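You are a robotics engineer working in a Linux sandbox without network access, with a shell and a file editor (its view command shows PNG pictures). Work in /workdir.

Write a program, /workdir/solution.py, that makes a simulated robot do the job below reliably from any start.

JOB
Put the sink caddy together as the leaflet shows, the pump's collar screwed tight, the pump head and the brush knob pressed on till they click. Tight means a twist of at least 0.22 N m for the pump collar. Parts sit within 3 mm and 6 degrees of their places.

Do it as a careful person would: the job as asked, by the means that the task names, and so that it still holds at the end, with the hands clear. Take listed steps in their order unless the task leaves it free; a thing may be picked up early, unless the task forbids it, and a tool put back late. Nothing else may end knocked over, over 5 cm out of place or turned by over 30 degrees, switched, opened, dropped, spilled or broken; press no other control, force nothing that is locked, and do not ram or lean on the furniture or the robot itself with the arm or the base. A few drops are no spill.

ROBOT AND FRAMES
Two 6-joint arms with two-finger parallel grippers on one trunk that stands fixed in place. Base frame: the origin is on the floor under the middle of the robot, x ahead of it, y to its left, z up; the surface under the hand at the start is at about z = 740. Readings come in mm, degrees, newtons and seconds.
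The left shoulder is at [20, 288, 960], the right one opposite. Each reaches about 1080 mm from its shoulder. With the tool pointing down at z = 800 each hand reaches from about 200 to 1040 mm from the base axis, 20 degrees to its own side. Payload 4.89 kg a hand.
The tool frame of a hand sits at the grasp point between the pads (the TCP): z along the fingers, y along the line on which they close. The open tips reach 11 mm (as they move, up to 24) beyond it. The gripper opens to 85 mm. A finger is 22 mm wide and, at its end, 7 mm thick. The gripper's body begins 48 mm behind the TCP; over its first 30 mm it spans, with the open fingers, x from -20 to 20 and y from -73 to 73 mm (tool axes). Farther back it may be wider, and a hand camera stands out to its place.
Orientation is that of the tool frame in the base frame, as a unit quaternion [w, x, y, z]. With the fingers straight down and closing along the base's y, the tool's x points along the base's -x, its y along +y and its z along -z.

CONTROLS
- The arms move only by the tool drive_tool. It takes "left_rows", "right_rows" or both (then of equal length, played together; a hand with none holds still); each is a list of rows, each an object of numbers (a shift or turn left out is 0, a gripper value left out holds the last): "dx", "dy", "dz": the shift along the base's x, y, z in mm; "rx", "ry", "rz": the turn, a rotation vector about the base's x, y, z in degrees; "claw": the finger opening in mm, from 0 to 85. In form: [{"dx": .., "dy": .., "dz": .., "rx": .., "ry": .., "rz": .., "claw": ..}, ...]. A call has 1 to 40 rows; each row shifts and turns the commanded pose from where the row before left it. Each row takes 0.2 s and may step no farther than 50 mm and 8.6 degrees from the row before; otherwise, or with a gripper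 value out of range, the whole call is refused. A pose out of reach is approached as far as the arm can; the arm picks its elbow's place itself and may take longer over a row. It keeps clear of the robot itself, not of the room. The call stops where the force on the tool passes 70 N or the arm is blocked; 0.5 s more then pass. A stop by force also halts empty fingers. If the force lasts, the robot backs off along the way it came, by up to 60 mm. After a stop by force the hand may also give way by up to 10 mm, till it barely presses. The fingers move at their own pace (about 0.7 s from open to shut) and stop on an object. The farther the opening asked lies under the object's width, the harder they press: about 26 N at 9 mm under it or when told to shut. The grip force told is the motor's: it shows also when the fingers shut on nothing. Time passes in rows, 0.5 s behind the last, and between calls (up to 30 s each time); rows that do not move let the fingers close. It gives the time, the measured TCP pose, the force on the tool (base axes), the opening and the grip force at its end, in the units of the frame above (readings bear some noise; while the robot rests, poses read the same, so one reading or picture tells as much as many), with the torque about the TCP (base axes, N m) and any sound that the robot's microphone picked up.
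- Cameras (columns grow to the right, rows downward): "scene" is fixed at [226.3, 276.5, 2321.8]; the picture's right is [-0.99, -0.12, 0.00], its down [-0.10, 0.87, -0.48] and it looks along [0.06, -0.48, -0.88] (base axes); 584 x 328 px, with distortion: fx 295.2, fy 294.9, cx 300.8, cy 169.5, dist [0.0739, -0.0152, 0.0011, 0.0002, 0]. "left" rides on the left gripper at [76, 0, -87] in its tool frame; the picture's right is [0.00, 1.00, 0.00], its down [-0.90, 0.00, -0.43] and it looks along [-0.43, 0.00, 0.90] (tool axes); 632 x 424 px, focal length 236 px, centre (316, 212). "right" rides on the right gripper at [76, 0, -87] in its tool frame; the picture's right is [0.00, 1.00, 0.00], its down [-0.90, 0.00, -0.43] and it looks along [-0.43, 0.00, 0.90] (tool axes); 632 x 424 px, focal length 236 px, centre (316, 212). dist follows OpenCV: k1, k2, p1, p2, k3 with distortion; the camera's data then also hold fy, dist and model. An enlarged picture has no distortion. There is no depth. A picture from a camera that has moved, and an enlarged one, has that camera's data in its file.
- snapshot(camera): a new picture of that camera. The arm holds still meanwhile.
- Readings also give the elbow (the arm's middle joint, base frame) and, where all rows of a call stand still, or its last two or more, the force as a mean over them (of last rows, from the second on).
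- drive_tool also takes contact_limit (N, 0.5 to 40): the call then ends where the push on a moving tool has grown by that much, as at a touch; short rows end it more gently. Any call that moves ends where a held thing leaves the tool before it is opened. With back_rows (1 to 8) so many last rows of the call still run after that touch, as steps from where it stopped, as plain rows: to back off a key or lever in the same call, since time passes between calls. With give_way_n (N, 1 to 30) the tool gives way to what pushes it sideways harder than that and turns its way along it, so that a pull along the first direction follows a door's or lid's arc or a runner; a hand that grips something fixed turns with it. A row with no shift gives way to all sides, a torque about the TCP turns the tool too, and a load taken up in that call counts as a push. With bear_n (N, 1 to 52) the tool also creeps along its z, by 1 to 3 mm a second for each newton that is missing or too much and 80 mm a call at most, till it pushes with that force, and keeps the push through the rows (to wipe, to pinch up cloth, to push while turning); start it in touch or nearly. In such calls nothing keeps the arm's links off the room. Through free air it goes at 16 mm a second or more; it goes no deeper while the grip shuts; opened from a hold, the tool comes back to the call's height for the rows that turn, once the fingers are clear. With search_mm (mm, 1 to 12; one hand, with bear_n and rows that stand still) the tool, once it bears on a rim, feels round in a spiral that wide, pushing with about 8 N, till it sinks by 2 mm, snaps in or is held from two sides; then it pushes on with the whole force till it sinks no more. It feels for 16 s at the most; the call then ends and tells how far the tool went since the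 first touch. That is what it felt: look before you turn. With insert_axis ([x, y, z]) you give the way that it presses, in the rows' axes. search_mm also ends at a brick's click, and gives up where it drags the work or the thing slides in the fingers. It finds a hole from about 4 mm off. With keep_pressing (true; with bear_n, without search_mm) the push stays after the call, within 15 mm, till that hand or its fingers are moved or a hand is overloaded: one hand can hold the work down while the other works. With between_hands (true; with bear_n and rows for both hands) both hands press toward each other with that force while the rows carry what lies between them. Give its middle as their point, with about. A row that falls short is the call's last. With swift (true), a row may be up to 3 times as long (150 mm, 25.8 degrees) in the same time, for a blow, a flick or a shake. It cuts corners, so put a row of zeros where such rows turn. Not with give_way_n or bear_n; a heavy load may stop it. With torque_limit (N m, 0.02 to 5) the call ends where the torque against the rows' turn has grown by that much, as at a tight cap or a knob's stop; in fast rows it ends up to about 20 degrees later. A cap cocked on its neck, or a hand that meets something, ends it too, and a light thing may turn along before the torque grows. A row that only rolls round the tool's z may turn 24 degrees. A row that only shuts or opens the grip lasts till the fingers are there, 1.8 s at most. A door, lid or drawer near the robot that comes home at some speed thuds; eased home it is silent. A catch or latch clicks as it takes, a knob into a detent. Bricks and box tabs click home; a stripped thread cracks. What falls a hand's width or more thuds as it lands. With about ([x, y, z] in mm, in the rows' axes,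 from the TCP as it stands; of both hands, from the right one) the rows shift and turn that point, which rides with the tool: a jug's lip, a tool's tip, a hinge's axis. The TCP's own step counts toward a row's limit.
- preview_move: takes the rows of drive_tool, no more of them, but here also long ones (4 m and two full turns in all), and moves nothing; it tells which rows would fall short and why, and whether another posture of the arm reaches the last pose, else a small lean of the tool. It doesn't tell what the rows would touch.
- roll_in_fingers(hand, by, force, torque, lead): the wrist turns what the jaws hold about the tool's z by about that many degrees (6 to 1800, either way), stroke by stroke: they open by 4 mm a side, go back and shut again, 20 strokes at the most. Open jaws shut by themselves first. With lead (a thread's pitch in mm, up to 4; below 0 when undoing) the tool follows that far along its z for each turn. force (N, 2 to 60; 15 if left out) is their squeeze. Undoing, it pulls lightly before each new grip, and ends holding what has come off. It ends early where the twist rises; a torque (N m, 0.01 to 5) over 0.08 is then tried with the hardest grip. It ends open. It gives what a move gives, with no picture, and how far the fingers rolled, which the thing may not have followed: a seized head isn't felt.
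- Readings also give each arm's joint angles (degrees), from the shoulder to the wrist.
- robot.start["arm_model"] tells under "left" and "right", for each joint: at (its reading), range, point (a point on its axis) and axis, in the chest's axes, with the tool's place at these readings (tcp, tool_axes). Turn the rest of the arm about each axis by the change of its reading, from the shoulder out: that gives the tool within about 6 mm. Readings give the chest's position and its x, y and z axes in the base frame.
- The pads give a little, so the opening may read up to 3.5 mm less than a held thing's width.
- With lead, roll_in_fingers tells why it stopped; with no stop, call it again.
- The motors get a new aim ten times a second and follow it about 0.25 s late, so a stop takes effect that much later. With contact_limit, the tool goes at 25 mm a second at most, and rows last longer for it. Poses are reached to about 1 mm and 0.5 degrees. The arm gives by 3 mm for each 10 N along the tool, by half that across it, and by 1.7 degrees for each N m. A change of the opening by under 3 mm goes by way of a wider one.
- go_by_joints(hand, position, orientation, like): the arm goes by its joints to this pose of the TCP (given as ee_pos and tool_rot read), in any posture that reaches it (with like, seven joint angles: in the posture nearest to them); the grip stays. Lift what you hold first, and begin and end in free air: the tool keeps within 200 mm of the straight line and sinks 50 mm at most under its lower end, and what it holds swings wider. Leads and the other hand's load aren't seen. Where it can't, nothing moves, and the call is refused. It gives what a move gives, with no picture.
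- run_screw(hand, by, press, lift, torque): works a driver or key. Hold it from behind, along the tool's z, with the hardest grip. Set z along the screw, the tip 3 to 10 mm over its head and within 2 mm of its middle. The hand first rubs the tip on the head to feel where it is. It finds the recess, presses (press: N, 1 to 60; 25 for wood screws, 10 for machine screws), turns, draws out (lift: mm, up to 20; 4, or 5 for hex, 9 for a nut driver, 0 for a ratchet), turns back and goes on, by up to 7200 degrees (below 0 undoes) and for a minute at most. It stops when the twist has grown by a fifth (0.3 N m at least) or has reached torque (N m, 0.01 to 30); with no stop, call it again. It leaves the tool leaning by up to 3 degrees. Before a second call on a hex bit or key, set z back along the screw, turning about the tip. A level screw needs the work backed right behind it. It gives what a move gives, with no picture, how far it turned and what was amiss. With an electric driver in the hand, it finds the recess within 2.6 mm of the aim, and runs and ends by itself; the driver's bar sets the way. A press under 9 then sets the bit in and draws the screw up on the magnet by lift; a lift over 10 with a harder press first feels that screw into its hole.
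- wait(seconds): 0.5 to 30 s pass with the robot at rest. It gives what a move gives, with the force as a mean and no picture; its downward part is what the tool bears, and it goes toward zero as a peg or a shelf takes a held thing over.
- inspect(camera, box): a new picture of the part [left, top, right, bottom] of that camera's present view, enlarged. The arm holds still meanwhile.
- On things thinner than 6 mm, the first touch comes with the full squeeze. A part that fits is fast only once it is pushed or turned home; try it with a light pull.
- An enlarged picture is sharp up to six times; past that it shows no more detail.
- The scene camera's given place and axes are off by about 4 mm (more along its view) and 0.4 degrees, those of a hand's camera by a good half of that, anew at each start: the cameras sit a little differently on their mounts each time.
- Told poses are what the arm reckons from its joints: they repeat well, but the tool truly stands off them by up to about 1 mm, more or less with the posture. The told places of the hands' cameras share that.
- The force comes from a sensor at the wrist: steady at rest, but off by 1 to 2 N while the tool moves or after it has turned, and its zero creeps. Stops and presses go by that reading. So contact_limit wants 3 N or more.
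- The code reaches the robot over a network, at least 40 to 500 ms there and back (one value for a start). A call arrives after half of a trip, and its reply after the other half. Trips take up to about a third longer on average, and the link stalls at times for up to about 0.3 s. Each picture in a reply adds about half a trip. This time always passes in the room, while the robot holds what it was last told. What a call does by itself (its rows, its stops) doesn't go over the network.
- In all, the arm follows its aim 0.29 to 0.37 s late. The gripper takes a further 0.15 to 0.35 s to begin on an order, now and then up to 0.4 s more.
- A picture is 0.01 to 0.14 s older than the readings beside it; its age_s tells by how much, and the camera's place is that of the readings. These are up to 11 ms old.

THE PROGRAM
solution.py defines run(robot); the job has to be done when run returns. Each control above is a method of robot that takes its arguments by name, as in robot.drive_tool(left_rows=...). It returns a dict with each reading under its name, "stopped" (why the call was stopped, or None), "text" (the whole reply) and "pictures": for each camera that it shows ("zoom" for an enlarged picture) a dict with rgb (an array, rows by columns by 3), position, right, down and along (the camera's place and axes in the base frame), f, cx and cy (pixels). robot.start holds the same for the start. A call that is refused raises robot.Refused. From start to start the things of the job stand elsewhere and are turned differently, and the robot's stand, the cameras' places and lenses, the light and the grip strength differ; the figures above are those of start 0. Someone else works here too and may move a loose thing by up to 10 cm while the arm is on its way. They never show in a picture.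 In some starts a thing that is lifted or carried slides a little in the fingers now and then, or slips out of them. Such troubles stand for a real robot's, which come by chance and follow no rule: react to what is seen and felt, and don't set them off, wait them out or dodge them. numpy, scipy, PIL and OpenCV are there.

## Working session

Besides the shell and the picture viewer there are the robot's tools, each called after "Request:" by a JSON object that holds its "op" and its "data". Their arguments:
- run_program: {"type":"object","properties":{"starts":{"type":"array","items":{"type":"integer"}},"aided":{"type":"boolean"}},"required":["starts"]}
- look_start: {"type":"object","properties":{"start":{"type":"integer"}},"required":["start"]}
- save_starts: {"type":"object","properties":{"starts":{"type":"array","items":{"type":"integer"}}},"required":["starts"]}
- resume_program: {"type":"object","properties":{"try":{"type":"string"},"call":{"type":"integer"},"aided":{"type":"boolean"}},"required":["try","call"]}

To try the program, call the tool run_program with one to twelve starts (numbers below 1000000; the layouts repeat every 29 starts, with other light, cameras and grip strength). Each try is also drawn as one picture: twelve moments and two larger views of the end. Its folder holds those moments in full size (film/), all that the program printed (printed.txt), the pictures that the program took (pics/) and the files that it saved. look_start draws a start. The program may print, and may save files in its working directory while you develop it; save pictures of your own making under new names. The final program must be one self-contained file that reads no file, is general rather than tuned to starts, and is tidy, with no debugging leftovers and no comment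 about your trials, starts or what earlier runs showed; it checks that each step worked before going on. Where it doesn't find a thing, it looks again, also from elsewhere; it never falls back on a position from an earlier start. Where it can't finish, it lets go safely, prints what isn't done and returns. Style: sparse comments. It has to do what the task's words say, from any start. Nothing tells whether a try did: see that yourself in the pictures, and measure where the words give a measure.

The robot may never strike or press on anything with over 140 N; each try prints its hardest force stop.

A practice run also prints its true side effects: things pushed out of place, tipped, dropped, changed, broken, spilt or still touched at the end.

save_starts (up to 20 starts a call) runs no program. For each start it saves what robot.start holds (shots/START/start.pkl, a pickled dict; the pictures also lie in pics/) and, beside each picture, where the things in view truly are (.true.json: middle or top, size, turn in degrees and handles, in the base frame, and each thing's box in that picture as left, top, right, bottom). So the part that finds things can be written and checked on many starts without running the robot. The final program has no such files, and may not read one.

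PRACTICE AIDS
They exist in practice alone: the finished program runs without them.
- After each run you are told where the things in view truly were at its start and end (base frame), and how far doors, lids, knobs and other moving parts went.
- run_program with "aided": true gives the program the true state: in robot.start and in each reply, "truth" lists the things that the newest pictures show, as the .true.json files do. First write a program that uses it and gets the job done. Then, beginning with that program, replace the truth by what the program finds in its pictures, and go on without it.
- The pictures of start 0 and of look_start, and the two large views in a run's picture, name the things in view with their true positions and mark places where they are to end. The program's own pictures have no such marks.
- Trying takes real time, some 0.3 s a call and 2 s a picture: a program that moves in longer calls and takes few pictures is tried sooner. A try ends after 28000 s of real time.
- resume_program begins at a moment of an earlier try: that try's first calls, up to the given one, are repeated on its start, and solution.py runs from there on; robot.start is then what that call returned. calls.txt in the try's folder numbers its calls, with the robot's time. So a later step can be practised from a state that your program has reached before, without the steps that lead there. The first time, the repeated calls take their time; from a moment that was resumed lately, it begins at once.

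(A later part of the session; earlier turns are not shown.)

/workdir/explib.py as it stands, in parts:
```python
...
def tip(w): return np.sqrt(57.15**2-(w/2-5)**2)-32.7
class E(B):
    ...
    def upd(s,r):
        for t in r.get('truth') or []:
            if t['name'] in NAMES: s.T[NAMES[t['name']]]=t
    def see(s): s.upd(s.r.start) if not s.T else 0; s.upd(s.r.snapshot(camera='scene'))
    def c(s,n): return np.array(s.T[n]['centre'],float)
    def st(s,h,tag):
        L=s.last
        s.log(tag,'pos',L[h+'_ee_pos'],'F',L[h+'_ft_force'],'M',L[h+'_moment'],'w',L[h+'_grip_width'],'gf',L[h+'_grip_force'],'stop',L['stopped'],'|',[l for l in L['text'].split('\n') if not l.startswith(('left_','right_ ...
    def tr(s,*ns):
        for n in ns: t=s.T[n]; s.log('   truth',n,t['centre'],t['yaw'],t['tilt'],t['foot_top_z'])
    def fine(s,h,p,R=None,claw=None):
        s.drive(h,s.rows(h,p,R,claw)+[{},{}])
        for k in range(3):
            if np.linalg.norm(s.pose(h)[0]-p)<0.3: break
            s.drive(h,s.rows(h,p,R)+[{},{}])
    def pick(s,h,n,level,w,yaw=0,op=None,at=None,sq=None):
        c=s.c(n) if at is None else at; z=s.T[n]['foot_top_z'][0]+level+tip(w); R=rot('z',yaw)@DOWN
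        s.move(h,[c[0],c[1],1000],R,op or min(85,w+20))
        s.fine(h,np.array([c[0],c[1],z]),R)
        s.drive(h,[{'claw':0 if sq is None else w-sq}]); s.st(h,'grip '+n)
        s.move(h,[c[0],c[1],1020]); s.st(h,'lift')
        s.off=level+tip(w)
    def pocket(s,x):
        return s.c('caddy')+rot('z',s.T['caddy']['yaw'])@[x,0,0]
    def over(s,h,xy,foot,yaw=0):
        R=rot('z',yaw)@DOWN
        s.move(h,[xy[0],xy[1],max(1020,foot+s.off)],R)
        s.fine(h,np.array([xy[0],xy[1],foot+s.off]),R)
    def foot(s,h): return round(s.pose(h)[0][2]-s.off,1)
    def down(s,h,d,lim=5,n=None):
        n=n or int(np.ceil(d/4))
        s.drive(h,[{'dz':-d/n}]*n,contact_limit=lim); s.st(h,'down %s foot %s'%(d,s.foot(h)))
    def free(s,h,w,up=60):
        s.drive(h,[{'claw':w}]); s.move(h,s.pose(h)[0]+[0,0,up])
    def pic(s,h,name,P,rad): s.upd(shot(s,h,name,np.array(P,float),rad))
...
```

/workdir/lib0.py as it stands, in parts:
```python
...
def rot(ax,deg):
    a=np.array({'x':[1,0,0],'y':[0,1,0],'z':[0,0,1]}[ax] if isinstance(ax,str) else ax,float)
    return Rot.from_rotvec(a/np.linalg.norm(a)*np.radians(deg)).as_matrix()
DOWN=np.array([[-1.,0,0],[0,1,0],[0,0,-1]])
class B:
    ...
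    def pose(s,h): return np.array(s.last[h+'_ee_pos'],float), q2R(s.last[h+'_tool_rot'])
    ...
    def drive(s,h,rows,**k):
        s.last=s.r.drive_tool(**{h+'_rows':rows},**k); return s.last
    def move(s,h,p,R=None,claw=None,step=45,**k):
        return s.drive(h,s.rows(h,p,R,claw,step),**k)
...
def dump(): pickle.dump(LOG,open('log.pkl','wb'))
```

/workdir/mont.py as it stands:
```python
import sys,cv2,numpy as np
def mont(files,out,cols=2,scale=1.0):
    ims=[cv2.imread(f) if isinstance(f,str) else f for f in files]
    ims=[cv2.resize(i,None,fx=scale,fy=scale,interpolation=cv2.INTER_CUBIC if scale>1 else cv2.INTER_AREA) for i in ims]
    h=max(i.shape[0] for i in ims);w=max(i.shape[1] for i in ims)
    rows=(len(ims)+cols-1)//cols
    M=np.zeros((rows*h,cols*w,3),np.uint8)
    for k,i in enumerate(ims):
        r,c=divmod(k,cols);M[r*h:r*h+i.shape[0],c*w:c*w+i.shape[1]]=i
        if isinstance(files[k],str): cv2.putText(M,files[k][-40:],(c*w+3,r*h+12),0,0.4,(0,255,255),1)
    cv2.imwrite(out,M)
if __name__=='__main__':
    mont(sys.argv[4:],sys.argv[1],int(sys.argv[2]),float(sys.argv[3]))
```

View /workdir/view/a.png

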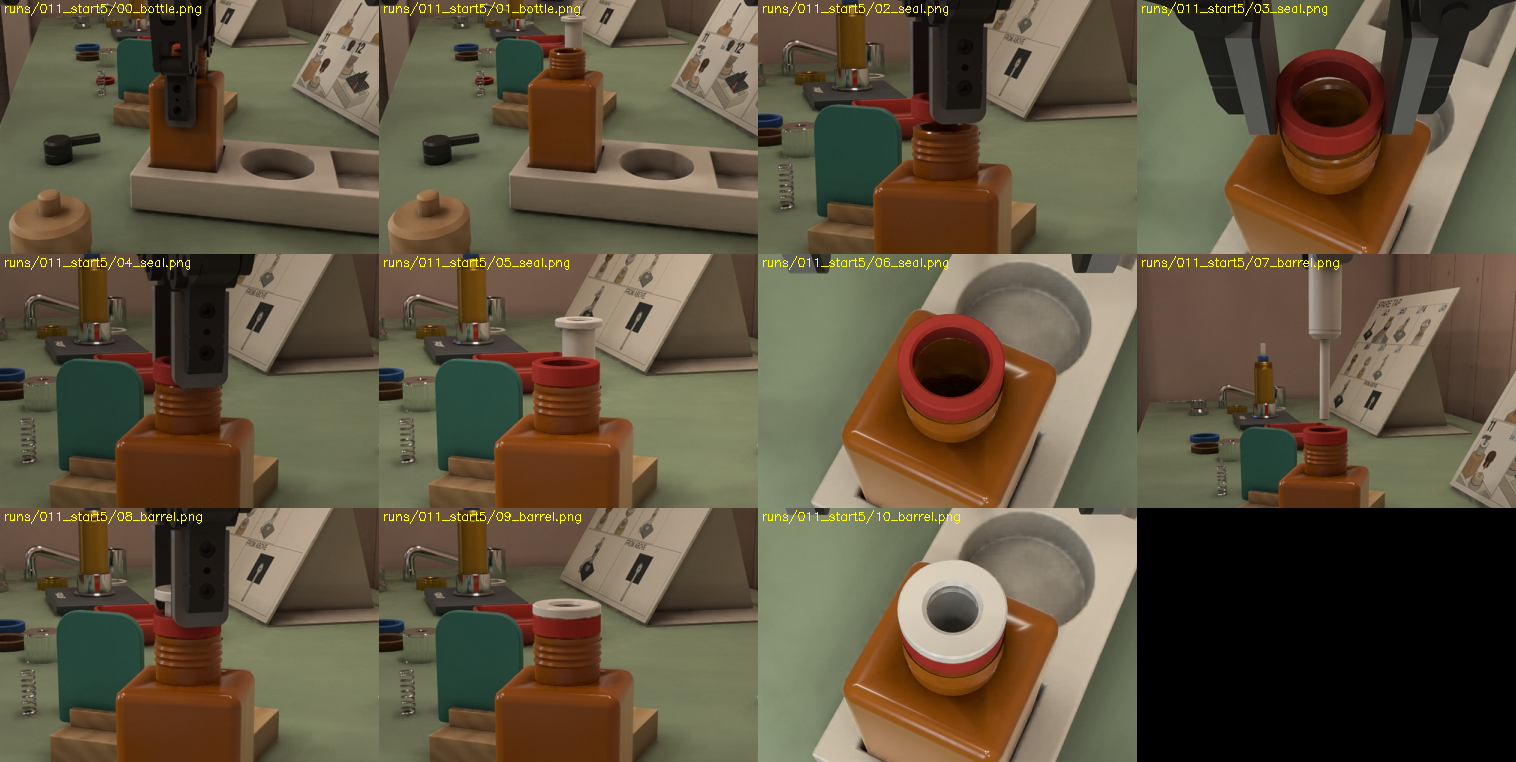

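```bash
cd /workdir; sed -i "s/'stop',L\['stopped'\],'|',\[l for l in L\['text'\].split('\\\\n') if not l.startswith(('left_','right_','time_s','chest'))\]/'|',[l.replace('the force on the tool changed by as much as was asked; the commanded pose now lies on the row','')[:400] for l in L['text'].split('\\\\n') if not l.startswith(('left_','right_','time_s','chest','left joints','right joints'))]/" explib.py; grep -n "def st" -A3 explib.py
cat > e2.py <<'E'
def run(robot):
    e=E(robot); L,R='left','right'
    b=np.array([752.8,-87.2,0]); top=871
    e.move(L,[700,150,1000],DOWN); e.upd(robot.snapshot(camera=L))
    e.pick(L,'spring',22,11,yaw=0,op=30); e.pic(L,'spring',e.pose(L)[0]-[0,0,25],30)
    e.over(L,b,top+4); e.pic(R,'spring',[*b[:2],top],30); e.pic(L,'spring',[*b[:2],top],30)
    e.down(L,24); e.pic(R,'spring',[*b[:2],top],30); e.tr('spring')
    e.free(L,30); e.pic(R,'spring',[*b[:2],top],30); e.pic(L,'spring',[*b[:2],top],30); e.tr('spring')
    e.move(L,[700,150,1000],DOWN); e.upd(robot.snapshot(camera=L))
    e.pick(L,'piston',34,9,yaw=0,op=30); e.pic(L,'piston',e.pose(L)[0]-[0,0,30],30)
    e.over(L,b,top+4); e.pic(R,'piston',[*b[:2],top],30); e.pic(L,'piston',[*b[:2],top],30)
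    e.down(L,26,3); e.pic(R,'piston',[*b[:2],top],30); e.tr('piston','spring')
    e.free(L,30); e.pic(R,'piston',[*b[:2],top],30); e.pic(L,'piston',[*b[:2],top+20],30); e.tr('piston','spring')
    e.move(L,[700,350,1000],DOWN); e.upd(robot.snapshot(camera=L))
    e.pick(L,'collar',8,37,yaw=-45); e.pic(L,'collar',e.pose(L)[0]-[0,0,20],30)
    e.over(L,b,e.T['piston']['foot_top_z'][1]+4);e.pic(R,'collar',[*b[:2],top+30],50); e.pic(L,'collar',[*b[:2],top+40],40)
    e.down(L,80,4); e.pic(R,'collar',[*b[:2],top],30); e.pic(L,'collar',[*b[:2],top],40); e.tr('collar','piston')
    dump()
E
cat lib0.py explib.py e2.py > solution.py
```

```text
12:    def st(s,h,tag):
13-        L=s.last
14-        s.log(tag,'pos',L[h+'_ee_pos'],'F',L[h+'_ft_force'],'M',L[h+'_moment'],'w',L[h+'_grip_width'],'gf',L[h+'_grip_force'],'|',[l.replace('the force on the tool changed by as much as was asked; the commanded pose now lies on the row','')[:400] for l in L['text'].split('\n') if not l.startswith(('left_','right_','time_s','chest','left joints','right joints'))])
15-    def tr(s,*ns):
```

Request:
{"op": "resume_program", "data": {"try": "011_start5", "call": 68, "aided": true}}

```text
start 5: the program ran to its end; ended at 177 s after 65 calls; force stops 0; side effects: sc collar on the floor; sc piston is still touched; picture: runs/012_start5/film.png
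truly, at the start (base frame, mm): sink caddy middle [828.0, -124.0, 756.0], turned -26.0 degrees; drain grid middle [634.0, -312.0, 756.0], turned -70.0 degrees; sponge fin middle [743.0, 101.0, 799.0], turned -126.0 degrees; brush cup middle [901.0, -290.0, 758.0], turned 85.0 degrees; brush head middle [648.0, -175.0, 769.0], turned -91.0 degrees; soap bottle middle [636.0, 277.0, 794.0], turned 92.0 degrees; neck seal middle [715.0, 277.0, 744.0], turned 121.0 degrees; pump barrel middle [799.0, 61.0, 814.0], turned -126.0 degrees; pump spring middle [705.0, 216.0, 757.0], turned -70.0 degrees; pump piston middle [737.0, 218.0, 765.0], turned 121.0 degrees; brush knob middle [755.0, -256.0, 763.0], turned -57.0 degrees; pump collar middle [733.0, 401.0, 754.0], turned -30.0 degrees; pump head middle [662.0, 4.0, 751.0], turned 98.0 degrees; parts rack middle [789.0, 99.0, 770.0], turned -126.0 degrees; cracked seal middle [700.0, 470.0, 745.0], turned -90.0 degrees; new seal middle [700.0, 560.0, 745.0], turned -90.0 degrees
truly, at the end (base frame, mm): sink caddy middle [828.0, -124.0, 756.0], turned -26.0 degrees; drain grid middle [634.0, -312.0, 756.0], turned -70.0 degrees; sponge fin middle [743.0, 101.0, 799.0], turned -126.0 degrees; brush cup middle [901.0, -290.0, 758.0], turned 85.0 degrees; brush head middle [648.0, -175.0, 769.0], turned -91.0 degrees; soap bottle middle [753.0, -87.0, 805.0], turned 64.0 degrees; neck seal middle [753.0, -87.0, 863.0], turned 122.0 degrees; pump barrel middle [752.0, -87.0, 819.0], turned -89.0 degrees; pump piston middle [752.0, -86.0, 881.0], turned 123.0 degrees; brush knob middle [755.0, -256.0, 763.0], turned -57.0 degrees; pump collar middle [226.0, 333.0, 19.0], turned -91.0 degrees; pump head middle [662.0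, 4.0, 751.0], turned 98.0 degrees; parts rack middle [789.0, 99.0, 770.0], turned -126.0 degrees; leaflet middle [1074.0, -36.0, 873.0], turned -91.0 degrees
```

```bash
cd /workdir; cut -c1-420 runs/012_start5/log.txt; python3 mont.py view/a.png 4 0.6 runs/012_start5/[0-9]*.png; tail -32 runs/012_start5/calls.txt | tr '\n' ';'
```

```text
grip spring pos [704.8, 216.7, 786.6] F [0.8, 0.5, 0.3] M [-0.1, 0.14, 0.02] w 11.2 gf 25.4 | []
lift pos [704.6, 215.8, 1019.4] F [0.1, 0.7, -0.2] M [-0.12, 0.0, -0.01] w 11.2 gf 25.7 | []
down 24 foot 850.3 pos [753.1, -86.9, 896.7] F [0.3, 0.0, 0.1] M [0.0, 0.05, 0.0] w 11.2 gf 26.0 | []
   truth spring [753.0, -86.0, 867.0] -71.0 1 [850.0, 884.0]
   truth spring [753.0, -86.0, 839.0] -84.0 0 [822.0, 856.0]
grip piston pos [737.7, 217.6, 798.5] F [-0.2, 0.0, -0.4] M [0.01, -0.03, -0.01] w 8.8 gf 26.1 | []
lift pos [736.9, 219.2, 1019.9] F [0.1, -0.3, -0.4] M [0.05, 0.03, -0.03] w 8.8 gf 25.9 | []
down 26 foot 856.8 pos [752.6, -87.0, 915.2] F [0.1, 0.4, 1.8] M [-0.08, -0.01, 0.01] w 8.8 gf 25.7 | ["stopped in row 7 (left hand): 's line, as far along as the tool got"]
   truth piston [752.0, -86.0, 881.0] 123.0 0 [856.0, 906.0]
   truth spring [753.0, -86.0, 839.0] -84.0 0 [822.0, 856.0]
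   truth piston [752.0, -86.0, 881.0] 123.0 0 [856.0, 906.0]
   truth spring [753.0, -86.0, 839.0] -84.0 0 [822.0, 856.0]
grip collar pos [732.7, 401.0, 770.8] F [0.1, 1.4, 0.2] M [-0.24, 0.12, 0.0] w 36.4 gf 26.1 | []
lift pos [732.9, 401.0, 1020.3] F [0.1, 1.9, -0.4] M [-0.33, 0.11, 0.0] w 0.0 gf 21.0 | ['heard: thud', 'stopped in row 6 (left hand): the held thing left the tool; the commanded pose is now the measured one']
down 80 foot 898.9 pos [752.6, -86.9, 929.7] F [-0.7, -0.1, 2.1] M [0.0, -0.11, 0.0] w 0.0 gf 16.4 | ["stopped in row 5 (left hand): 's line, as far along as the tool got"]
   truth collar [226.0, 333.0, 19.0] -91.0 90 [-7.0, 44.0]
   truth piston [752.0, -86.0, 881.0] 123.0 0 [856.0, 906.0]
102 139.7 s inspect;103 141.9 s drive_tool;104 143.5 s drive_tool;105 144.8 s drive_tool;106 146.2 s drive_tool;107 147.6 s drive_tool;108 147.6 s inspect;109 147.8 s inspect;110 149.8 s drive_tool;111 149.9 s inspect;112 151.3 s drive_tool;113 152.5 s drive_tool;114 152.5 s inspect;115 152.7 s inspect;116 155.5 s drive_tool;117 155.5 s snapshot;118 157.5 s drive_tool;119 159.9 s drive_tool;120 161.2 s drive_tool;121 163.5 s drive_tool;122 166.0 s drive_tool;123 166.1 s inspect;124 169.2 s drive_tool;125 170.8 s drive_tool;126 172.1 s drive_tool;127 173.5 s drive_tool;128 174.8 s drive_tool;129 174.9 s inspect;130 175.0 s inspect;131 176.7 s drive_tool;132 176.8 s inspect;133 176.9 s inspect;
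```

View /workdir/view/a.png

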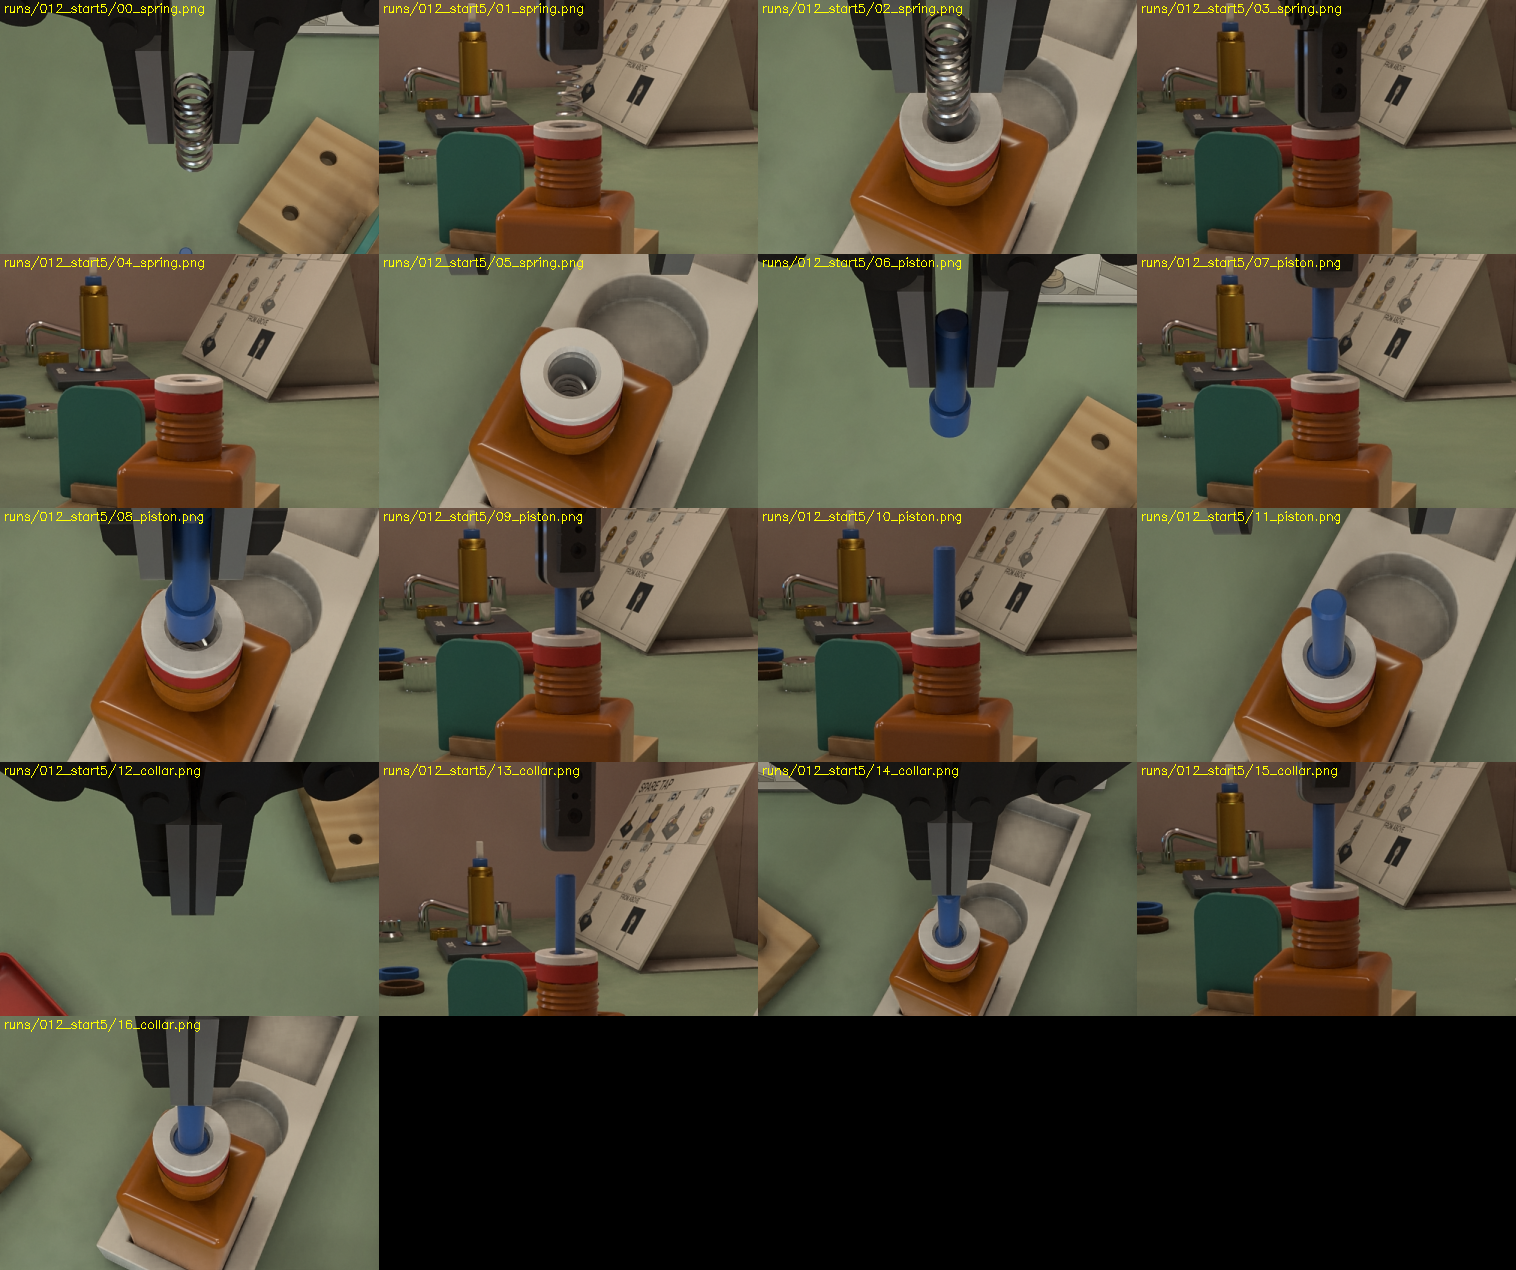

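```bash
cd /workdir; cat > e3.py <<'E'
def run(robot):
    e=E(robot); L,R='left','right'
    b=np.array([752.6,-86.8,0]); top=871
    e.off=8+tip(37)
    e.st(L,'start'); e.pic(L,'collar',e.pose(L)[0]-[0,0,20],30)
    e.move(L,e.pose(L)[0]+[0,0,175],step=20); e.st(L,'lift'); e.pic(L,'collar',e.pose(L)[0]-[0,0,20],30)
    e.see(); e.tr('collar')
    if e.last['left_grip_width']<20: return
    R0=DOWN
    e.move(L,[b[0],b[1],915+e.off],R0,step=30); e.st(L,'carry')
    e.fine(L,np.array([b[0],b[1],910+e.off]),R0);e.pic(R,'collar',[*b[:2],top+30],50); e.pic(L,'collar',[*b[:2],top+40],40)
    e.down(L,80,4); e.pic(R,'collar',[*b[:2],top],30); e.pic(L,'collar',[*b[:2],top],40); e.tr('collar','piston')
    dump()
E
cat lib0.py explib.py e3.py > solution.py; sed -n '115,123p' runs/012_start5/calls.txt; grep -n "" runs/012_start5/calls.txt | sed -n '48,56p'
```

```text
115 152.7 s inspect
116 155.5 s drive_tool
117 155.5 s snapshot
118 157.5 s drive_tool
119 159.9 s drive_tool
120 161.2 s drive_tool
121 163.5 s drive_tool
122 166.0 s drive_tool
123 166.1 s inspect
48:48 72.4 s inspect
49:49 74.0 s drive_tool
50:50 74.0 s snapshot
51:51 75.8 s drive_tool
52:52 77.6 s drive_tool
53:53 79.0 s drive_tool
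54:54 80.3 s drive_tool
55:55 82.4 s drive_tool
56:56 83.9 s drive_tool
```

Request:
{"op": "resume_program", "data": {"try": "012_start5", "call": 121, "aided": true}}

```text
start 5: the program ran to its end; ended at 176 s after 14 calls; force stops 0; side effects: sc piston is still touched; picture: runs/013_start5/film.png
truly, at the start (base frame, mm): sink caddy middle [828.0, -124.0, 756.0], turned -26.0 degrees; drain grid middle [634.0, -312.0, 756.0], turned -70.0 degrees; sponge fin middle [743.0, 101.0, 799.0], turned -126.0 degrees; brush cup middle [901.0, -290.0, 758.0], turned 85.0 degrees; brush head middle [648.0, -175.0, 769.0], turned -91.0 degrees; soap bottle middle [636.0, 277.0, 794.0], turned 92.0 degrees; neck seal middle [715.0, 277.0, 744.0], turned 121.0 degrees; pump barrel middle [799.0, 61.0, 814.0], turned -126.0 degrees; pump spring middle [705.0, 216.0, 757.0], turned -70.0 degrees; pump piston middle [737.0, 218.0, 765.0], turned 121.0 degrees; brush knob middle [755.0, -256.0, 763.0], turned -57.0 degrees; pump collar middle [733.0, 401.0, 754.0], turned -30.0 degrees; pump head middle [662.0, 4.0, 751.0], turned 98.0 degrees; parts rack middle [789.0, 99.0, 770.0], turned -126.0 degrees; cracked seal middle [700.0, 470.0, 745.0], turned -90.0 degrees; new seal middle [700.0, 560.0, 745.0], turned -90.0 degrees
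truly, at the end (base frame, mm): sink caddy middle [828.0, -124.0, 756.0], turned -26.0 degrees; drain grid middle [634.0, -312.0, 756.0], turned -70.0 degrees; sponge fin middle [743.0, 101.0, 799.0], turned -126.0 degrees; brush cup middle [901.0, -290.0, 758.0], turned 85.0 degrees; brush head middle [648.0, -175.0, 769.0], turned -91.0 degrees; soap bottle middle [753.0, -87.0, 805.0], turned 64.0 degrees; neck seal middle [753.0, -87.0, 863.0], turned 122.0 degrees; pump barrel middle [752.0, -87.0, 819.0], turned -89.0 degrees; pump spring middle [753.0, -86.0, 839.0], turned -84.0 degrees; pump piston middle [752.0, -87.0, 881.0], turned 123.0 degrees; brush knob middle [755.0, -256.0, 763.0], turned -57.0 degrees; pump head middle [662.0, 4.0, 751.0], turned 98.0 degrees; parts rack middle [789.0, 99.0, 770.0], turned -126.0 degrees; leaflet middle [1074.0, -36.0, 873.0], turned -91.0 degrees
```

```bash
cd /workdir; cut -c1-420 runs/013_start5/log.txt; python3 mont.py view/a.png 3 0.6 runs/013_start5/[0-9]*.png; tail -15 runs/013_start5/calls.txt | tr '\n' ';'
```

```text
start pos [732.9, 401.2, 771.9] F [-0.1, 1.8, 0.7] M [-0.3, 0.07, 0.0] w 36.4 gf 25.5 | []
lift pos [732.5, 401.1, 946.6] F [0.1, 1.4, -0.4] M [-0.25, 0.1, 0.01] w 36.4 gf 25.3 | []
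   truth collar [733.0, 401.0, 929.0] -31.0 0 [915.0, 944.0]
carry pos [745.8, 95.4, 946.5] F [0.2, 0.8, -0.1] M [-0.14, 0.06, -0.01] w 0.0 gf 18.3 | ['heard: thud', 'stopped in row 13 (left hand): the held thing left the tool; the commanded pose is now the measured one']
down 80 foot 898.7 pos [753.0, -86.7, 929.5] F [-0.5, -0.4, 2.0] M [0.04, -0.08, 0.01] w 0.0 gf 16.3 | ["stopped in row 5 (left hand): 's line, as far along as the tool got"]
   truth collar [739.0, 189.0, 754.0] -36.0 0 [740.0, 769.0]
   truth piston [752.0, -87.0, 881.0] 123.0 0 [856.0, 906.0]
121 163.3 s drive_tool;122 163.3 s snapshot;123 163.4 s inspect;124 166.1 s drive_tool;125 166.1 s inspect;126 166.3 s snapshot;127 169.4 s drive_tool;128 171.5 s drive_tool;129 172.9 s drive_tool;130 174.2 s drive_tool;131 174.3 s inspect;132 174.4 s inspect;133 176.1 s drive_tool;134 176.2 s inspect;135 176.3 s inspect;
```

View /workdir/view/a.png

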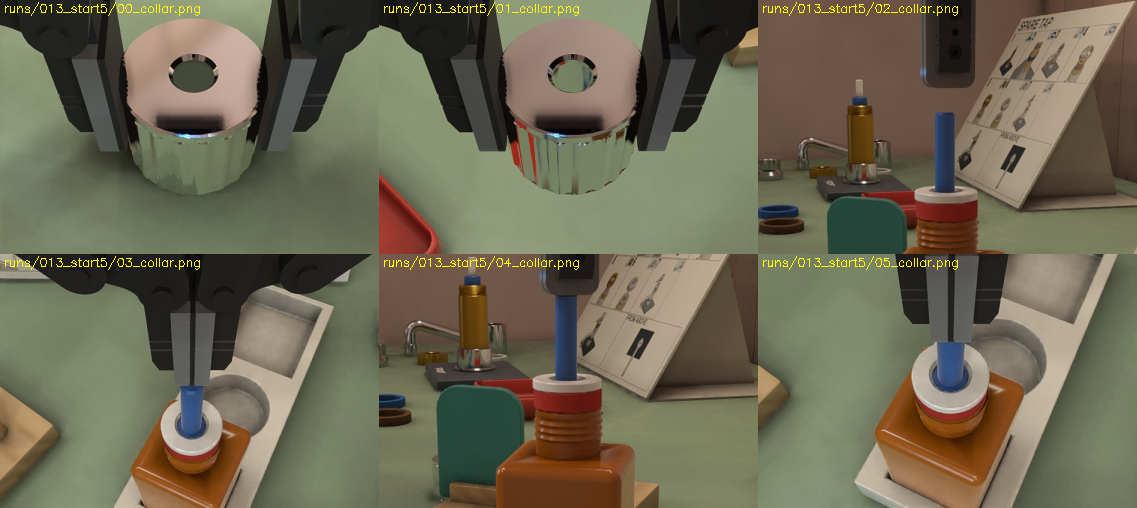

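View /workdir/runs/013_start5/film.png

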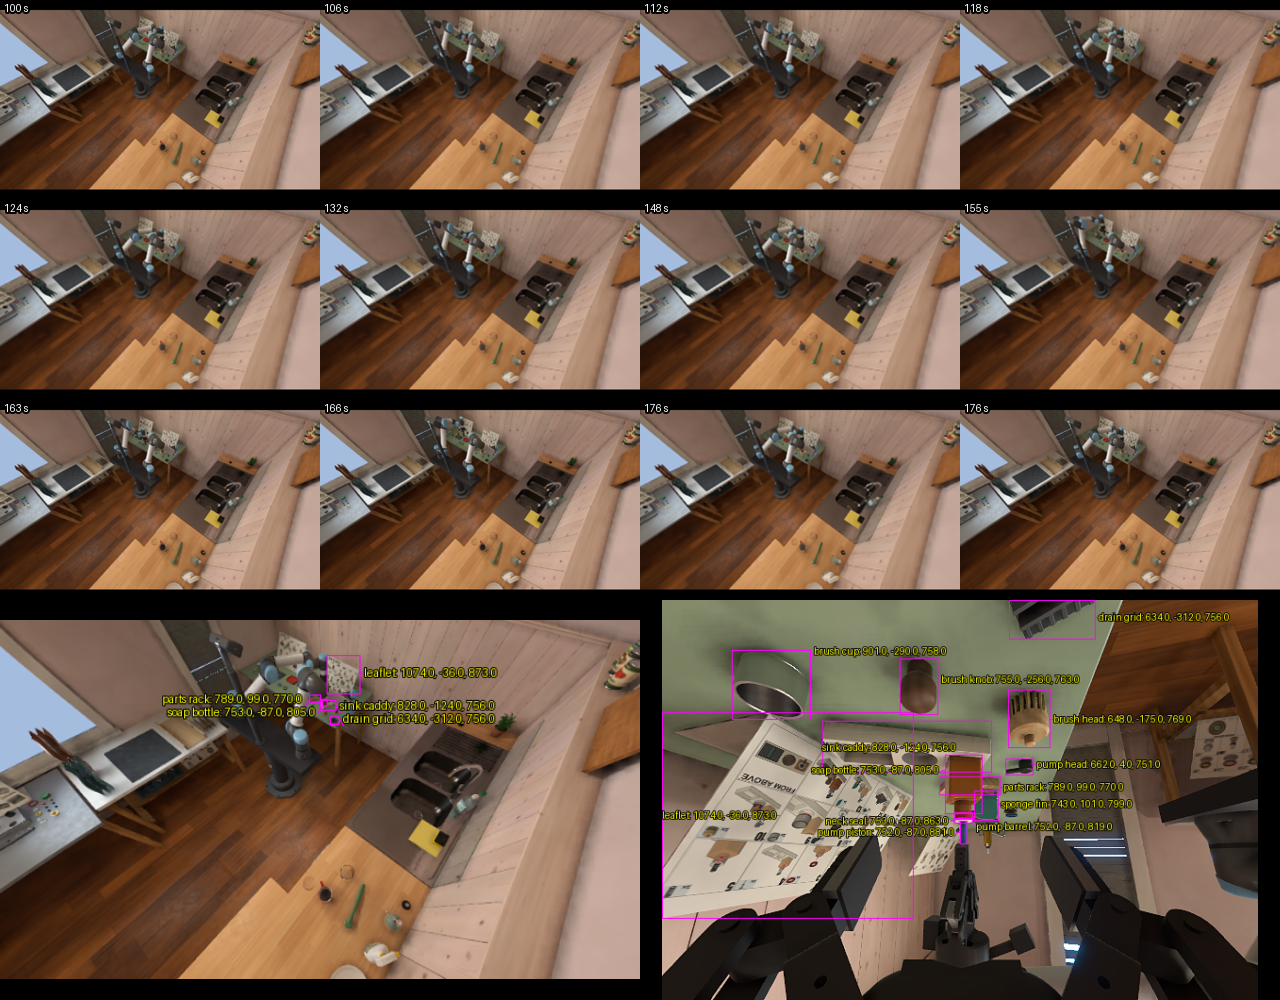

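```bash
cd /workdir; cat > e3.py <<'E'
def run(robot):
    e=E(robot); L,R='left','right'
    b=np.array([752.6,-86.8,0]); top=871
    e.move(L,[700,150,1000],DOWN,85); e.upd(robot.snapshot(camera=L))
    e.pick(L,'collar',8,37,yaw=0)
    if e.last['left_grip_width']<20: return
    R0=DOWN
    e.move(L,[b[0],b[1],915+e.off],R0,step=30); e.st(L,'carry')
    e.fine(L,np.array([b[0],b[1],910+e.off]),R0);e.pic(R,'collar',[*b[:2],top+30],50); e.pic(L,'collar',[*b[:2],top+40],40)
    e.down(L,80,4); e.pic(R,'collar',[*b[:2],top],30); e.pic(L,'collar',[*b[:2],top],40); e.tr('collar','piston')
    for k in range(12):
        e.drive(L,[{'rz':-15}]*10+[{}],bear_n=4,torque_limit=0.15); e.st(L,'turn foot %s'%e.foot(L)); e.pic(R,'collar',[*b[:2],top],30); e.tr('collar','bottle','caddy','piston')
        if e.last['stopped']: break
        e.drive(L,[{'claw':50}]+[{'rz':15}]*10+[{},{'claw':0}]); e.st(L,'back foot %s'%e.foot(L))
    dump()
E
cat lib0.py explib.py e3.py > solution.py
```

```text
(no output)
```

Request:
{"op": "resume_program", "data": {"try": "013_start5", "call": 127, "aided": true}}

```text
start 5: the program ran to its end; ended at 296 s after 56 calls; force stops 1, the hardest at 78 N; side effects: sc seal is still touched; sc barrel is still touched; picture: runs/014_start5/film.png
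truly, at the start (base frame, mm): sink caddy middle [828.0, -124.0, 756.0], turned -26.0 degrees; drain grid middle [634.0, -312.0, 756.0], turned -70.0 degrees; sponge fin middle [743.0, 101.0, 799.0], turned -126.0 degrees; brush cup middle [901.0, -290.0, 758.0], turned 85.0 degrees; brush head middle [648.0, -175.0, 769.0], turned -91.0 degrees; soap bottle middle [636.0, 277.0, 794.0], turned 92.0 degrees; neck seal middle [715.0, 277.0, 744.0], turned 121.0 degrees; pump barrel middle [799.0, 61.0, 814.0], turned -126.0 degrees; pump spring middle [705.0, 216.0, 757.0], turned -70.0 degrees; pump piston middle [737.0, 218.0, 765.0], turned 121.0 degrees; brush knob middle [755.0, -256.0, 763.0], turned -57.0 degrees; pump collar middle [733.0, 401.0, 754.0], turned -30.0 degrees; pump head middle [662.0, 4.0, 751.0], turned 98.0 degrees; parts rack middle [789.0, 99.0, 770.0], turned -126.0 degrees; cracked seal middle [700.0, 470.0, 745.0], turned -90.0 degrees; new seal middle [700.0, 560.0, 745.0], turned -90.0 degrees
truly, at the end (base frame, mm): sink caddy middle [828.0, -125.0, 756.0], turned -25.0 degrees; drain grid middle [634.0, -312.0, 756.0], turned -70.0 degrees; sponge fin middle [744.0, 97.0, 799.0], turned -124.0 degrees; brush cup middle [901.0, -290.0, 758.0], turned 85.0 degrees; brush head middle [648.0, -175.0, 769.0], turned -91.0 degrees; soap bottle middle [753.0, -87.0, 805.0], turned 65.0 degrees; neck seal middle [753.0, -86.0, 863.0], turned 48.0 degrees; pump barrel middle [753.0, -86.0, 819.0], turned 107.0 degrees; pump piston middle [754.0, -85.0, 881.0], turned -59.0 degrees; brush knob middle [755.0, -256.0, 763.0], turned -57.0 degrees; pump collar middle [947.0, -12.0, 759.0], turned 143.0 degrees; pump head middle [662.0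, 4.0, 751.0], turned 98.0 degrees; parts rack middle [789.0, 96.0, 770.0], turned -124.0 degrees; leaflet middle [1074.0, -36.0, 873.0], turned -91.0 degrees
```

```bash
cd /workdir; cut -c1-320 runs/014_start5/log.txt | head -20; python3 mont.py view/a.png 3 0.6 runs/014_start5/0[0-5]*.png; tail -57 runs/014_start5/calls.txt | head -20| tr '\n' ';'
```

```text
grip collar pos [747.0, 3.4, 780.5] F [-1.0, 0.6, 12.7] M [-0.56, 0.04, 0.04] w 36.4 gf 25.5 | ['stops so far: 1, the hardest at 78 N']
lift pos [742.4, 7.4, 1013.5] F [-0.3, 0.8, -1.1] M [-0.14, -0.04, 0.0] w 36.4 gf 25.7 | ['stops so far: 1, the hardest at 78 N']
carry pos [752.5, -87.9, 946.6] F [0.2, 1.0, -0.6] M [-0.16, 0.08, 0.0] w 36.4 gf 25.8 | ['stops so far: 1, the hardest at 78 N']
down 80 foot 899.7 pos [752.0, -86.5, 930.5] F [-0.5, 0.0, 2.2] M [0.0, -0.01, -0.02] w 36.4 gf 26.3 | ['stops so far: 1, the hardest at 78 N', "stopped in row 4 (left hand): 's line, as far along as the tool got"]
   truth collar [751.0, -86.0, 910.0] -20.0 124 [883.0, 936.0]
   truth piston [760.0, -87.0, 881.0] 137.0 15 [854.0, 907.0]
turn foot 896.9 pos [752.2, -86.0, 927.7] F [0.9, 3.5, 0.2] M [-0.53, 0.34, -0.04] w 36.4 gf 26.3 | ['stops so far: 1, the hardest at 78 N']
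   truth collar [754.0, -85.0, 907.0] -169.0 125 [881.0, 933.0]
   truth bottle [751.0, -93.0, 807.0] 65.0 6 [751.0, 864.0]
   truth caddy [828.0, -125.0, 756.0] -25.0 0 [740.0, 772.0]
   truth piston [744.0, -102.0, 883.0] 141.0 15 [857.0, 909.0]
back foot 896.6 pos [752.2, -85.9, 927.4] F [0.2, 0.6, 0.7] M [0.1, -0.03, 0.0] w 8.3 gf 25.8 | ['heard: thud', 'stops so far: 1, the hardest at 78 N']
turn foot 897.0 pos [752.0, -86.0, 927.8] F [0.5, 4.1, 5.5] M [-0.47, 0.34, -0.05] w 7.3 gf 25.8 | ['stops so far: 1, the hardest at 78 N']
   truth collar [947.0, -12.0, 759.0] 143.0 90 [739.0, 778.0]
   truth bottle [753.0, -90.0, 805.0] 64.0 0 [751.0, 859.0]
   truth caddy [828.0, -125.0, 756.0] -25.0 0 [740.0, 772.0]
   truth piston [752.0, -89.0, 881.0] -1.0 6 [855.0, 906.0]
back foot 893.9 pos [752.1, -86.2, 924.7] F [-0.2, -0.4, -0.3] M [0.08, -0.02, 0.01] w 9.1 gf 25.6 | ['stops so far: 1, the hardest at 78 N']
turn foot 892.9 pos [752.3, -86.5, 923.7] F [1.2, 2.3, 4.9] M [-0.61, 0.23, -0.02] w 8.8 gf 25.3 | ['stops so far: 1, the hardest at 78 N']
   truth collar [947.0, -12.0, 759.0] 143.0 90 [739.0, 778.0]
127 170.5 s drive_tool;128 170.5 s snapshot;129 172.5 s drive_tool;130 172.6 s snapshot;131 174.2 s drive_tool;132 176.6 s drive_tool;133 177.9 s drive_tool;134 178.9 s drive_tool;135 180.3 s drive_tool;136 182.5 s drive_tool;137 184.5 s drive_tool;138 186.1 s drive_tool;139 187.5 s drive_tool;140 188.8 s drive_tool;141 190.2 s drive_tool;142 191.6 s drive_tool;143 191.6 s inspect;144 191.8 s inspect;145 193.3 s drive_tool;146 193.3 s inspect;
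```

View /workdir/view/a.png

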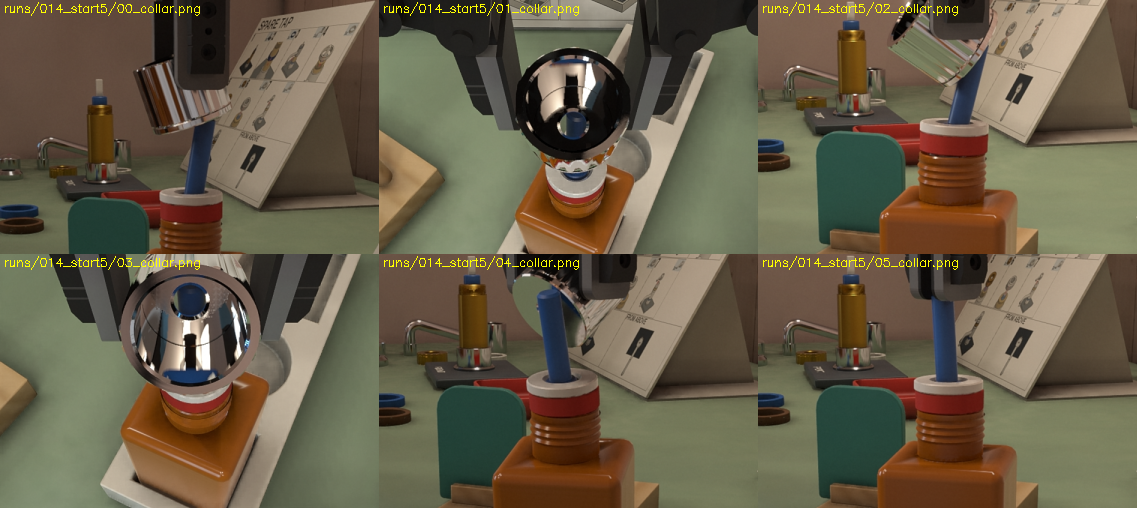

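```bash
cd /workdir; cat > e4.py <<'E'
def run(robot):
    e=E(robot); L,R='left','right'
    cy=e.T['caddy']['yaw']; pk=e.pocket(-83.1)
    e.move(R,[pk[0]-60,pk[1]-230,930],rot('z',75)@rot('y',-50)@DOWN)
    def pk_(n,at,*a,**k):
        e.move(L,[*at,1000],DOWN,85); e.upd(robot.snapshot(camera=L)); e.pick(L,n,*a,**k)
        assert e.last['left_grip_width']>3,n
    pk_('bottle',(600,250),58,52,yaw=e.T['bottle']['yaw']-90)
    e.over(L,pk,776,cy); e.down(L,40)
    if e.foot(L)>765:
        e.drive(L,[{}]*3,bear_n=10,search_mm=4); e.st(L,'search foot %s'%e.foot(L))
    e.free(L,75,80); e.pic(R,'bottle',pk+[0,0,40],90); e.tr('bottle','caddy')
    pk_('seal',(650,250),1.5,28,yaw=0)
    b=e.c('bottle'); top=859
    e.over(L,b,top+4); e.down(L,14,n=14); e.free(L,45)
    pk_('barrel',(760,80),96,28,yaw=e.T['rack']['yaw']+90)
    e.over(L,b,top+14); e.down(L,125); e.free(L,45); e.pic(R,'barrel',[*b[:2],top],30); e.tr('barrel','seal','bottle')
    top=871
    pk_('spring',(700,150),22,11,yaw=0,op=30); e.over(L,b,top+4); e.down(L,24); e.free(L,30)
    pk_('piston',(700,150),34,9,yaw=0,op=30); e.over(L,b,top+4); e.down(L,26,3); e.free(L,30)
    e.pic(R,'piston',[*b[:2],top],30); e.tr('piston')
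    pk_('collar',(700,350),8,37,yaw=-45)
    e.over(L,b,910,75)
    e.down(L,80,4); e.pic(R,'collar',[*b[:2],top],30); e.pic(L,'collar',[*b[:2],top],40); e.tr('collar','piston')
    dump()
E
cat lib0.py explib.py e4.py > solution.py
```

```text
(no output)
```

Request:
{"op": "run_program", "data": {"starts": [34], "aided": true}}

```text
start 34: the program ran to its end; ended at 162 s after 104 calls; force stops 0; side effects: sc collar is still touched; picture: runs/015_start34/film.png
truly, at the start (base frame, mm): sink caddy middle [828.0, -124.0, 756.0], turned -26.0 degrees; drain grid middle [634.0, -312.0, 756.0], turned -70.0 degrees; sponge fin middle [743.0, 101.0, 799.0], turned -126.0 degrees; brush cup middle [901.0, -290.0, 758.0], turned 85.0 degrees; brush head middle [648.0, -175.0, 769.0], turned -91.0 degrees; soap bottle middle [636.0, 277.0, 794.0], turned 92.0 degrees; neck seal middle [715.0, 277.0, 744.0], turned 121.0 degrees; pump barrel middle [799.0, 61.0, 814.0], turned -126.0 degrees; pump spring middle [705.0, 216.0, 757.0], turned -70.0 degrees; pump piston middle [737.0, 218.0, 765.0], turned 121.0 degrees; brush knob middle [755.0, -256.0, 763.0], turned -57.0 degrees; pump collar middle [733.0, 401.0, 754.0], turned -30.0 degrees; pump head middle [662.0, 4.0, 751.0], turned 98.0 degrees; parts rack middle [789.0, 99.0, 770.0], turned -126.0 degrees
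truly, at the end (base frame, mm): sink caddy middle [828.0, -124.0, 756.0], turned -26.0 degrees; drain grid middle [634.0, -312.0, 756.0], turned -70.0 degrees; sponge fin middle [743.0, 101.0, 799.0], turned -126.0 degrees; brush cup middle [901.0, -290.0, 758.0], turned 85.0 degrees; brush head middle [648.0, -175.0, 769.0], turned -91.0 degrees; soap bottle middle [753.0, -88.0, 805.0], turned 64.0 degrees; neck seal middle [753.0, -89.0, 863.0], turned 121.0 degrees; pump piston middle [752.0, -88.0, 881.0], turned 121.0 degrees; brush knob middle [755.0, -256.0, 763.0], turned -57.0 degrees; pump collar middle [753.0, -89.0, 884.0], turned 89.0 degrees; pump head middle [662.0, 4.0, 751.0], turned 98.0 degrees; parts rack middle [789.0, 99.0, 770.0], turned -126.0 degrees; leaflet middle [1074.0, -36.0, 873.0], turned -91.0 degrees
```

```bash
cd /workdir; cut -c1-220 runs/015_start34/log.txt | grep -v "^lift"; python3 mont.py view/a.png 3 0.6 runs/015_start34/0[0-5]*.png
```

```text
grip bottle pos [635.5, 277.5, 818.0] F [0.3, -0.2, 0.3] M [0.02, 0.04, 0.0] w 52.1 gf 26.4 | []
down 40 foot 750.9 pos [753.6, -88.4, 829.4] F [-0.1, 0.5, 0.5] M [-0.04, -0.04, 0.01] w 52.1 gf 26.8 | ["stopped in row 8 (left hand): 's line, as far along as the tool got"]
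   truth bottle [753.0, -88.0, 805.0] 64.0 0 [751.0, 859.0]
   truth caddy [828.0, -124.0, 756.0] -26.0 0 [740.0, 772.0]
grip seal pos [715.0, 277.2, 764.8] F [1.8, 1.0, -0.9] M [-0.12, 0.21, -0.03] w 27.9 gf 26.5 | []
down 14 foot 858.0 pos [753.0, -88.7, 883.2] F [-0.3, 0.3, 1.0] M [-0.02, -0.05, 0.01] w 27.9 gf 26.1 | ["stopped in row 9 (left hand): 's line, as far along as the tool got"]
grip barrel pos [798.9, 60.5, 881.7] F [-3.3, -0.5, 2.1] M [0.04, -0.42, 0.03] w 28.5 gf 26.6 | []
down 125 foot 813.3 pos [752.8, -88.5, 933.0] F [1.0, -0.7, -0.3] M [0.09, 0.16, 0.0] w 28.5 gf 26.7 | ["stopped in row 18 (left hand): 's line, as far along as the tool got"]
   truth barrel [753.0, -88.0, 819.0] -107.0 0 [767.0, 871.0]
   truth seal [753.0, -89.0, 863.0] 121.0 0 [859.0, 867.0]
   truth bottle [753.0, -88.0, 805.0] 64.0 0 [751.0, 859.0]
grip spring pos [705.1, 215.9, 786.2] F [0.0, -0.5, -0.1] M [0.06, -0.01, 0.01] w 11.2 gf 27.0 | []
down 24 foot 850.5 pos [752.8, -88.1, 896.9] F [0.6, -0.2, 0.7] M [0.03, 0.08, 0.02] w 11.2 gf 27.1 | []
grip piston pos [736.8, 217.8, 798.5] F [-0.1, -1.1, 0.3] M [0.16, -0.01, 0.02] w 8.7 gf 26.7 | []
down 26 foot 856.0 pos [752.6, -88.0, 914.4] F [-0.5, -0.4, 1.7] M [0.03, -0.08, 0.02] w 8.7 gf 26.9 | ["stopped in row 7 (left hand): 's line, as far along as the tool got"]
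   truth piston [753.0, -88.0, 881.0] 121.0 0 [856.0, 906.0]
grip collar pos [732.4, 400.4, 770.5] F [-3.6, -0.9, 2.8] M [0.11, -0.44, 0.08] w 36.3 gf 26.2 | []
down 80 foot 869.4 pos [753.0, -88.1, 900.2] F [-0.1, -0.7, 0.0] M [0.11, -0.01, -0.01] w 36.3 gf 27.1 | ["stopped in row 12 (left hand): 's line, as far along as the tool got"]
   truth collar [753.0, -89.0, 884.0] 89.0 0 [870.0, 899.0]
   truth piston [752.0, -88.0, 881.0] 121.0 0 [856.0, 906.0]
```

View /workdir/view/a.png

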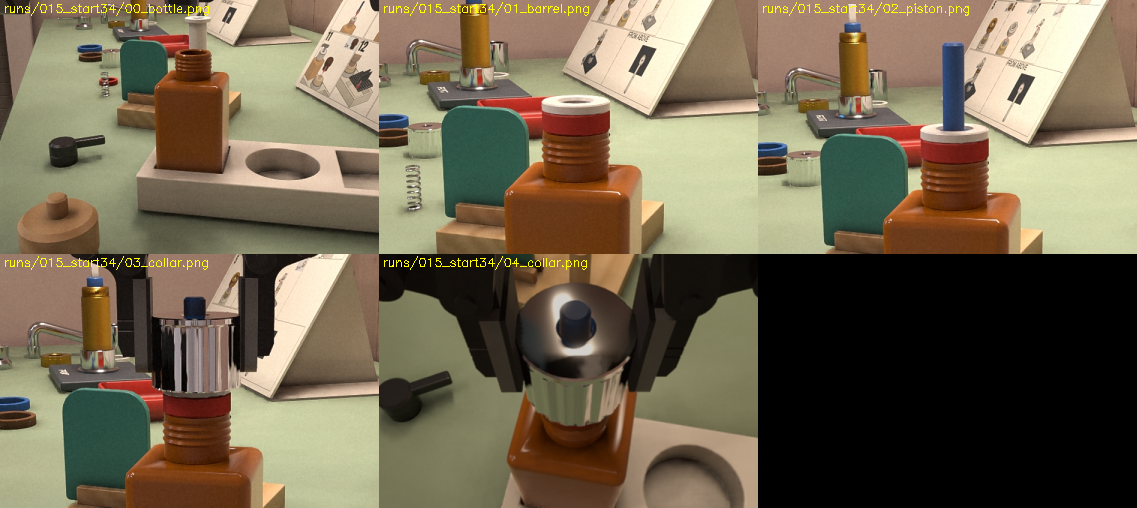

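```bash
cd /workdir; cat > e3.py <<'E'
def run(robot):
    e=E(robot); L,R='left','right'
    b=np.array([752.8,-88.2,0]); top=871; e.off=8+tip(37)
    e.drive(L,[{}]*3,bear_n=6,search_mm=3); e.st(L,'search foot %s'%e.foot(L)); e.pic(R,'collar',[*b[:2],top],30); e.tr('collar','bottle','caddy','piston')
    e.down(L,30,4); e.pic(R,'collar',[*b[:2],top],30); e.tr('collar','bottle','caddy','piston')
    for k in range(12):
        e.drive(L,[{'rz':-15}]*10+[{}],bear_n=4,torque_limit=0.15); e.st(L,'turn foot %s'%e.foot(L)); e.pic(R,'collar',[*b[:2],top],30); e.tr('collar','bottle','caddy')
        if e.last['stopped']: break
        e.drive(L,[{'claw':50}]+[{'rz':15}]*10+[{},{'claw':0}]); e.st(L,'back foot %s'%e.foot(L))
    dump()
E
cat lib0.py explib.py e3.py > solution.py
```

```text
(no output)
```

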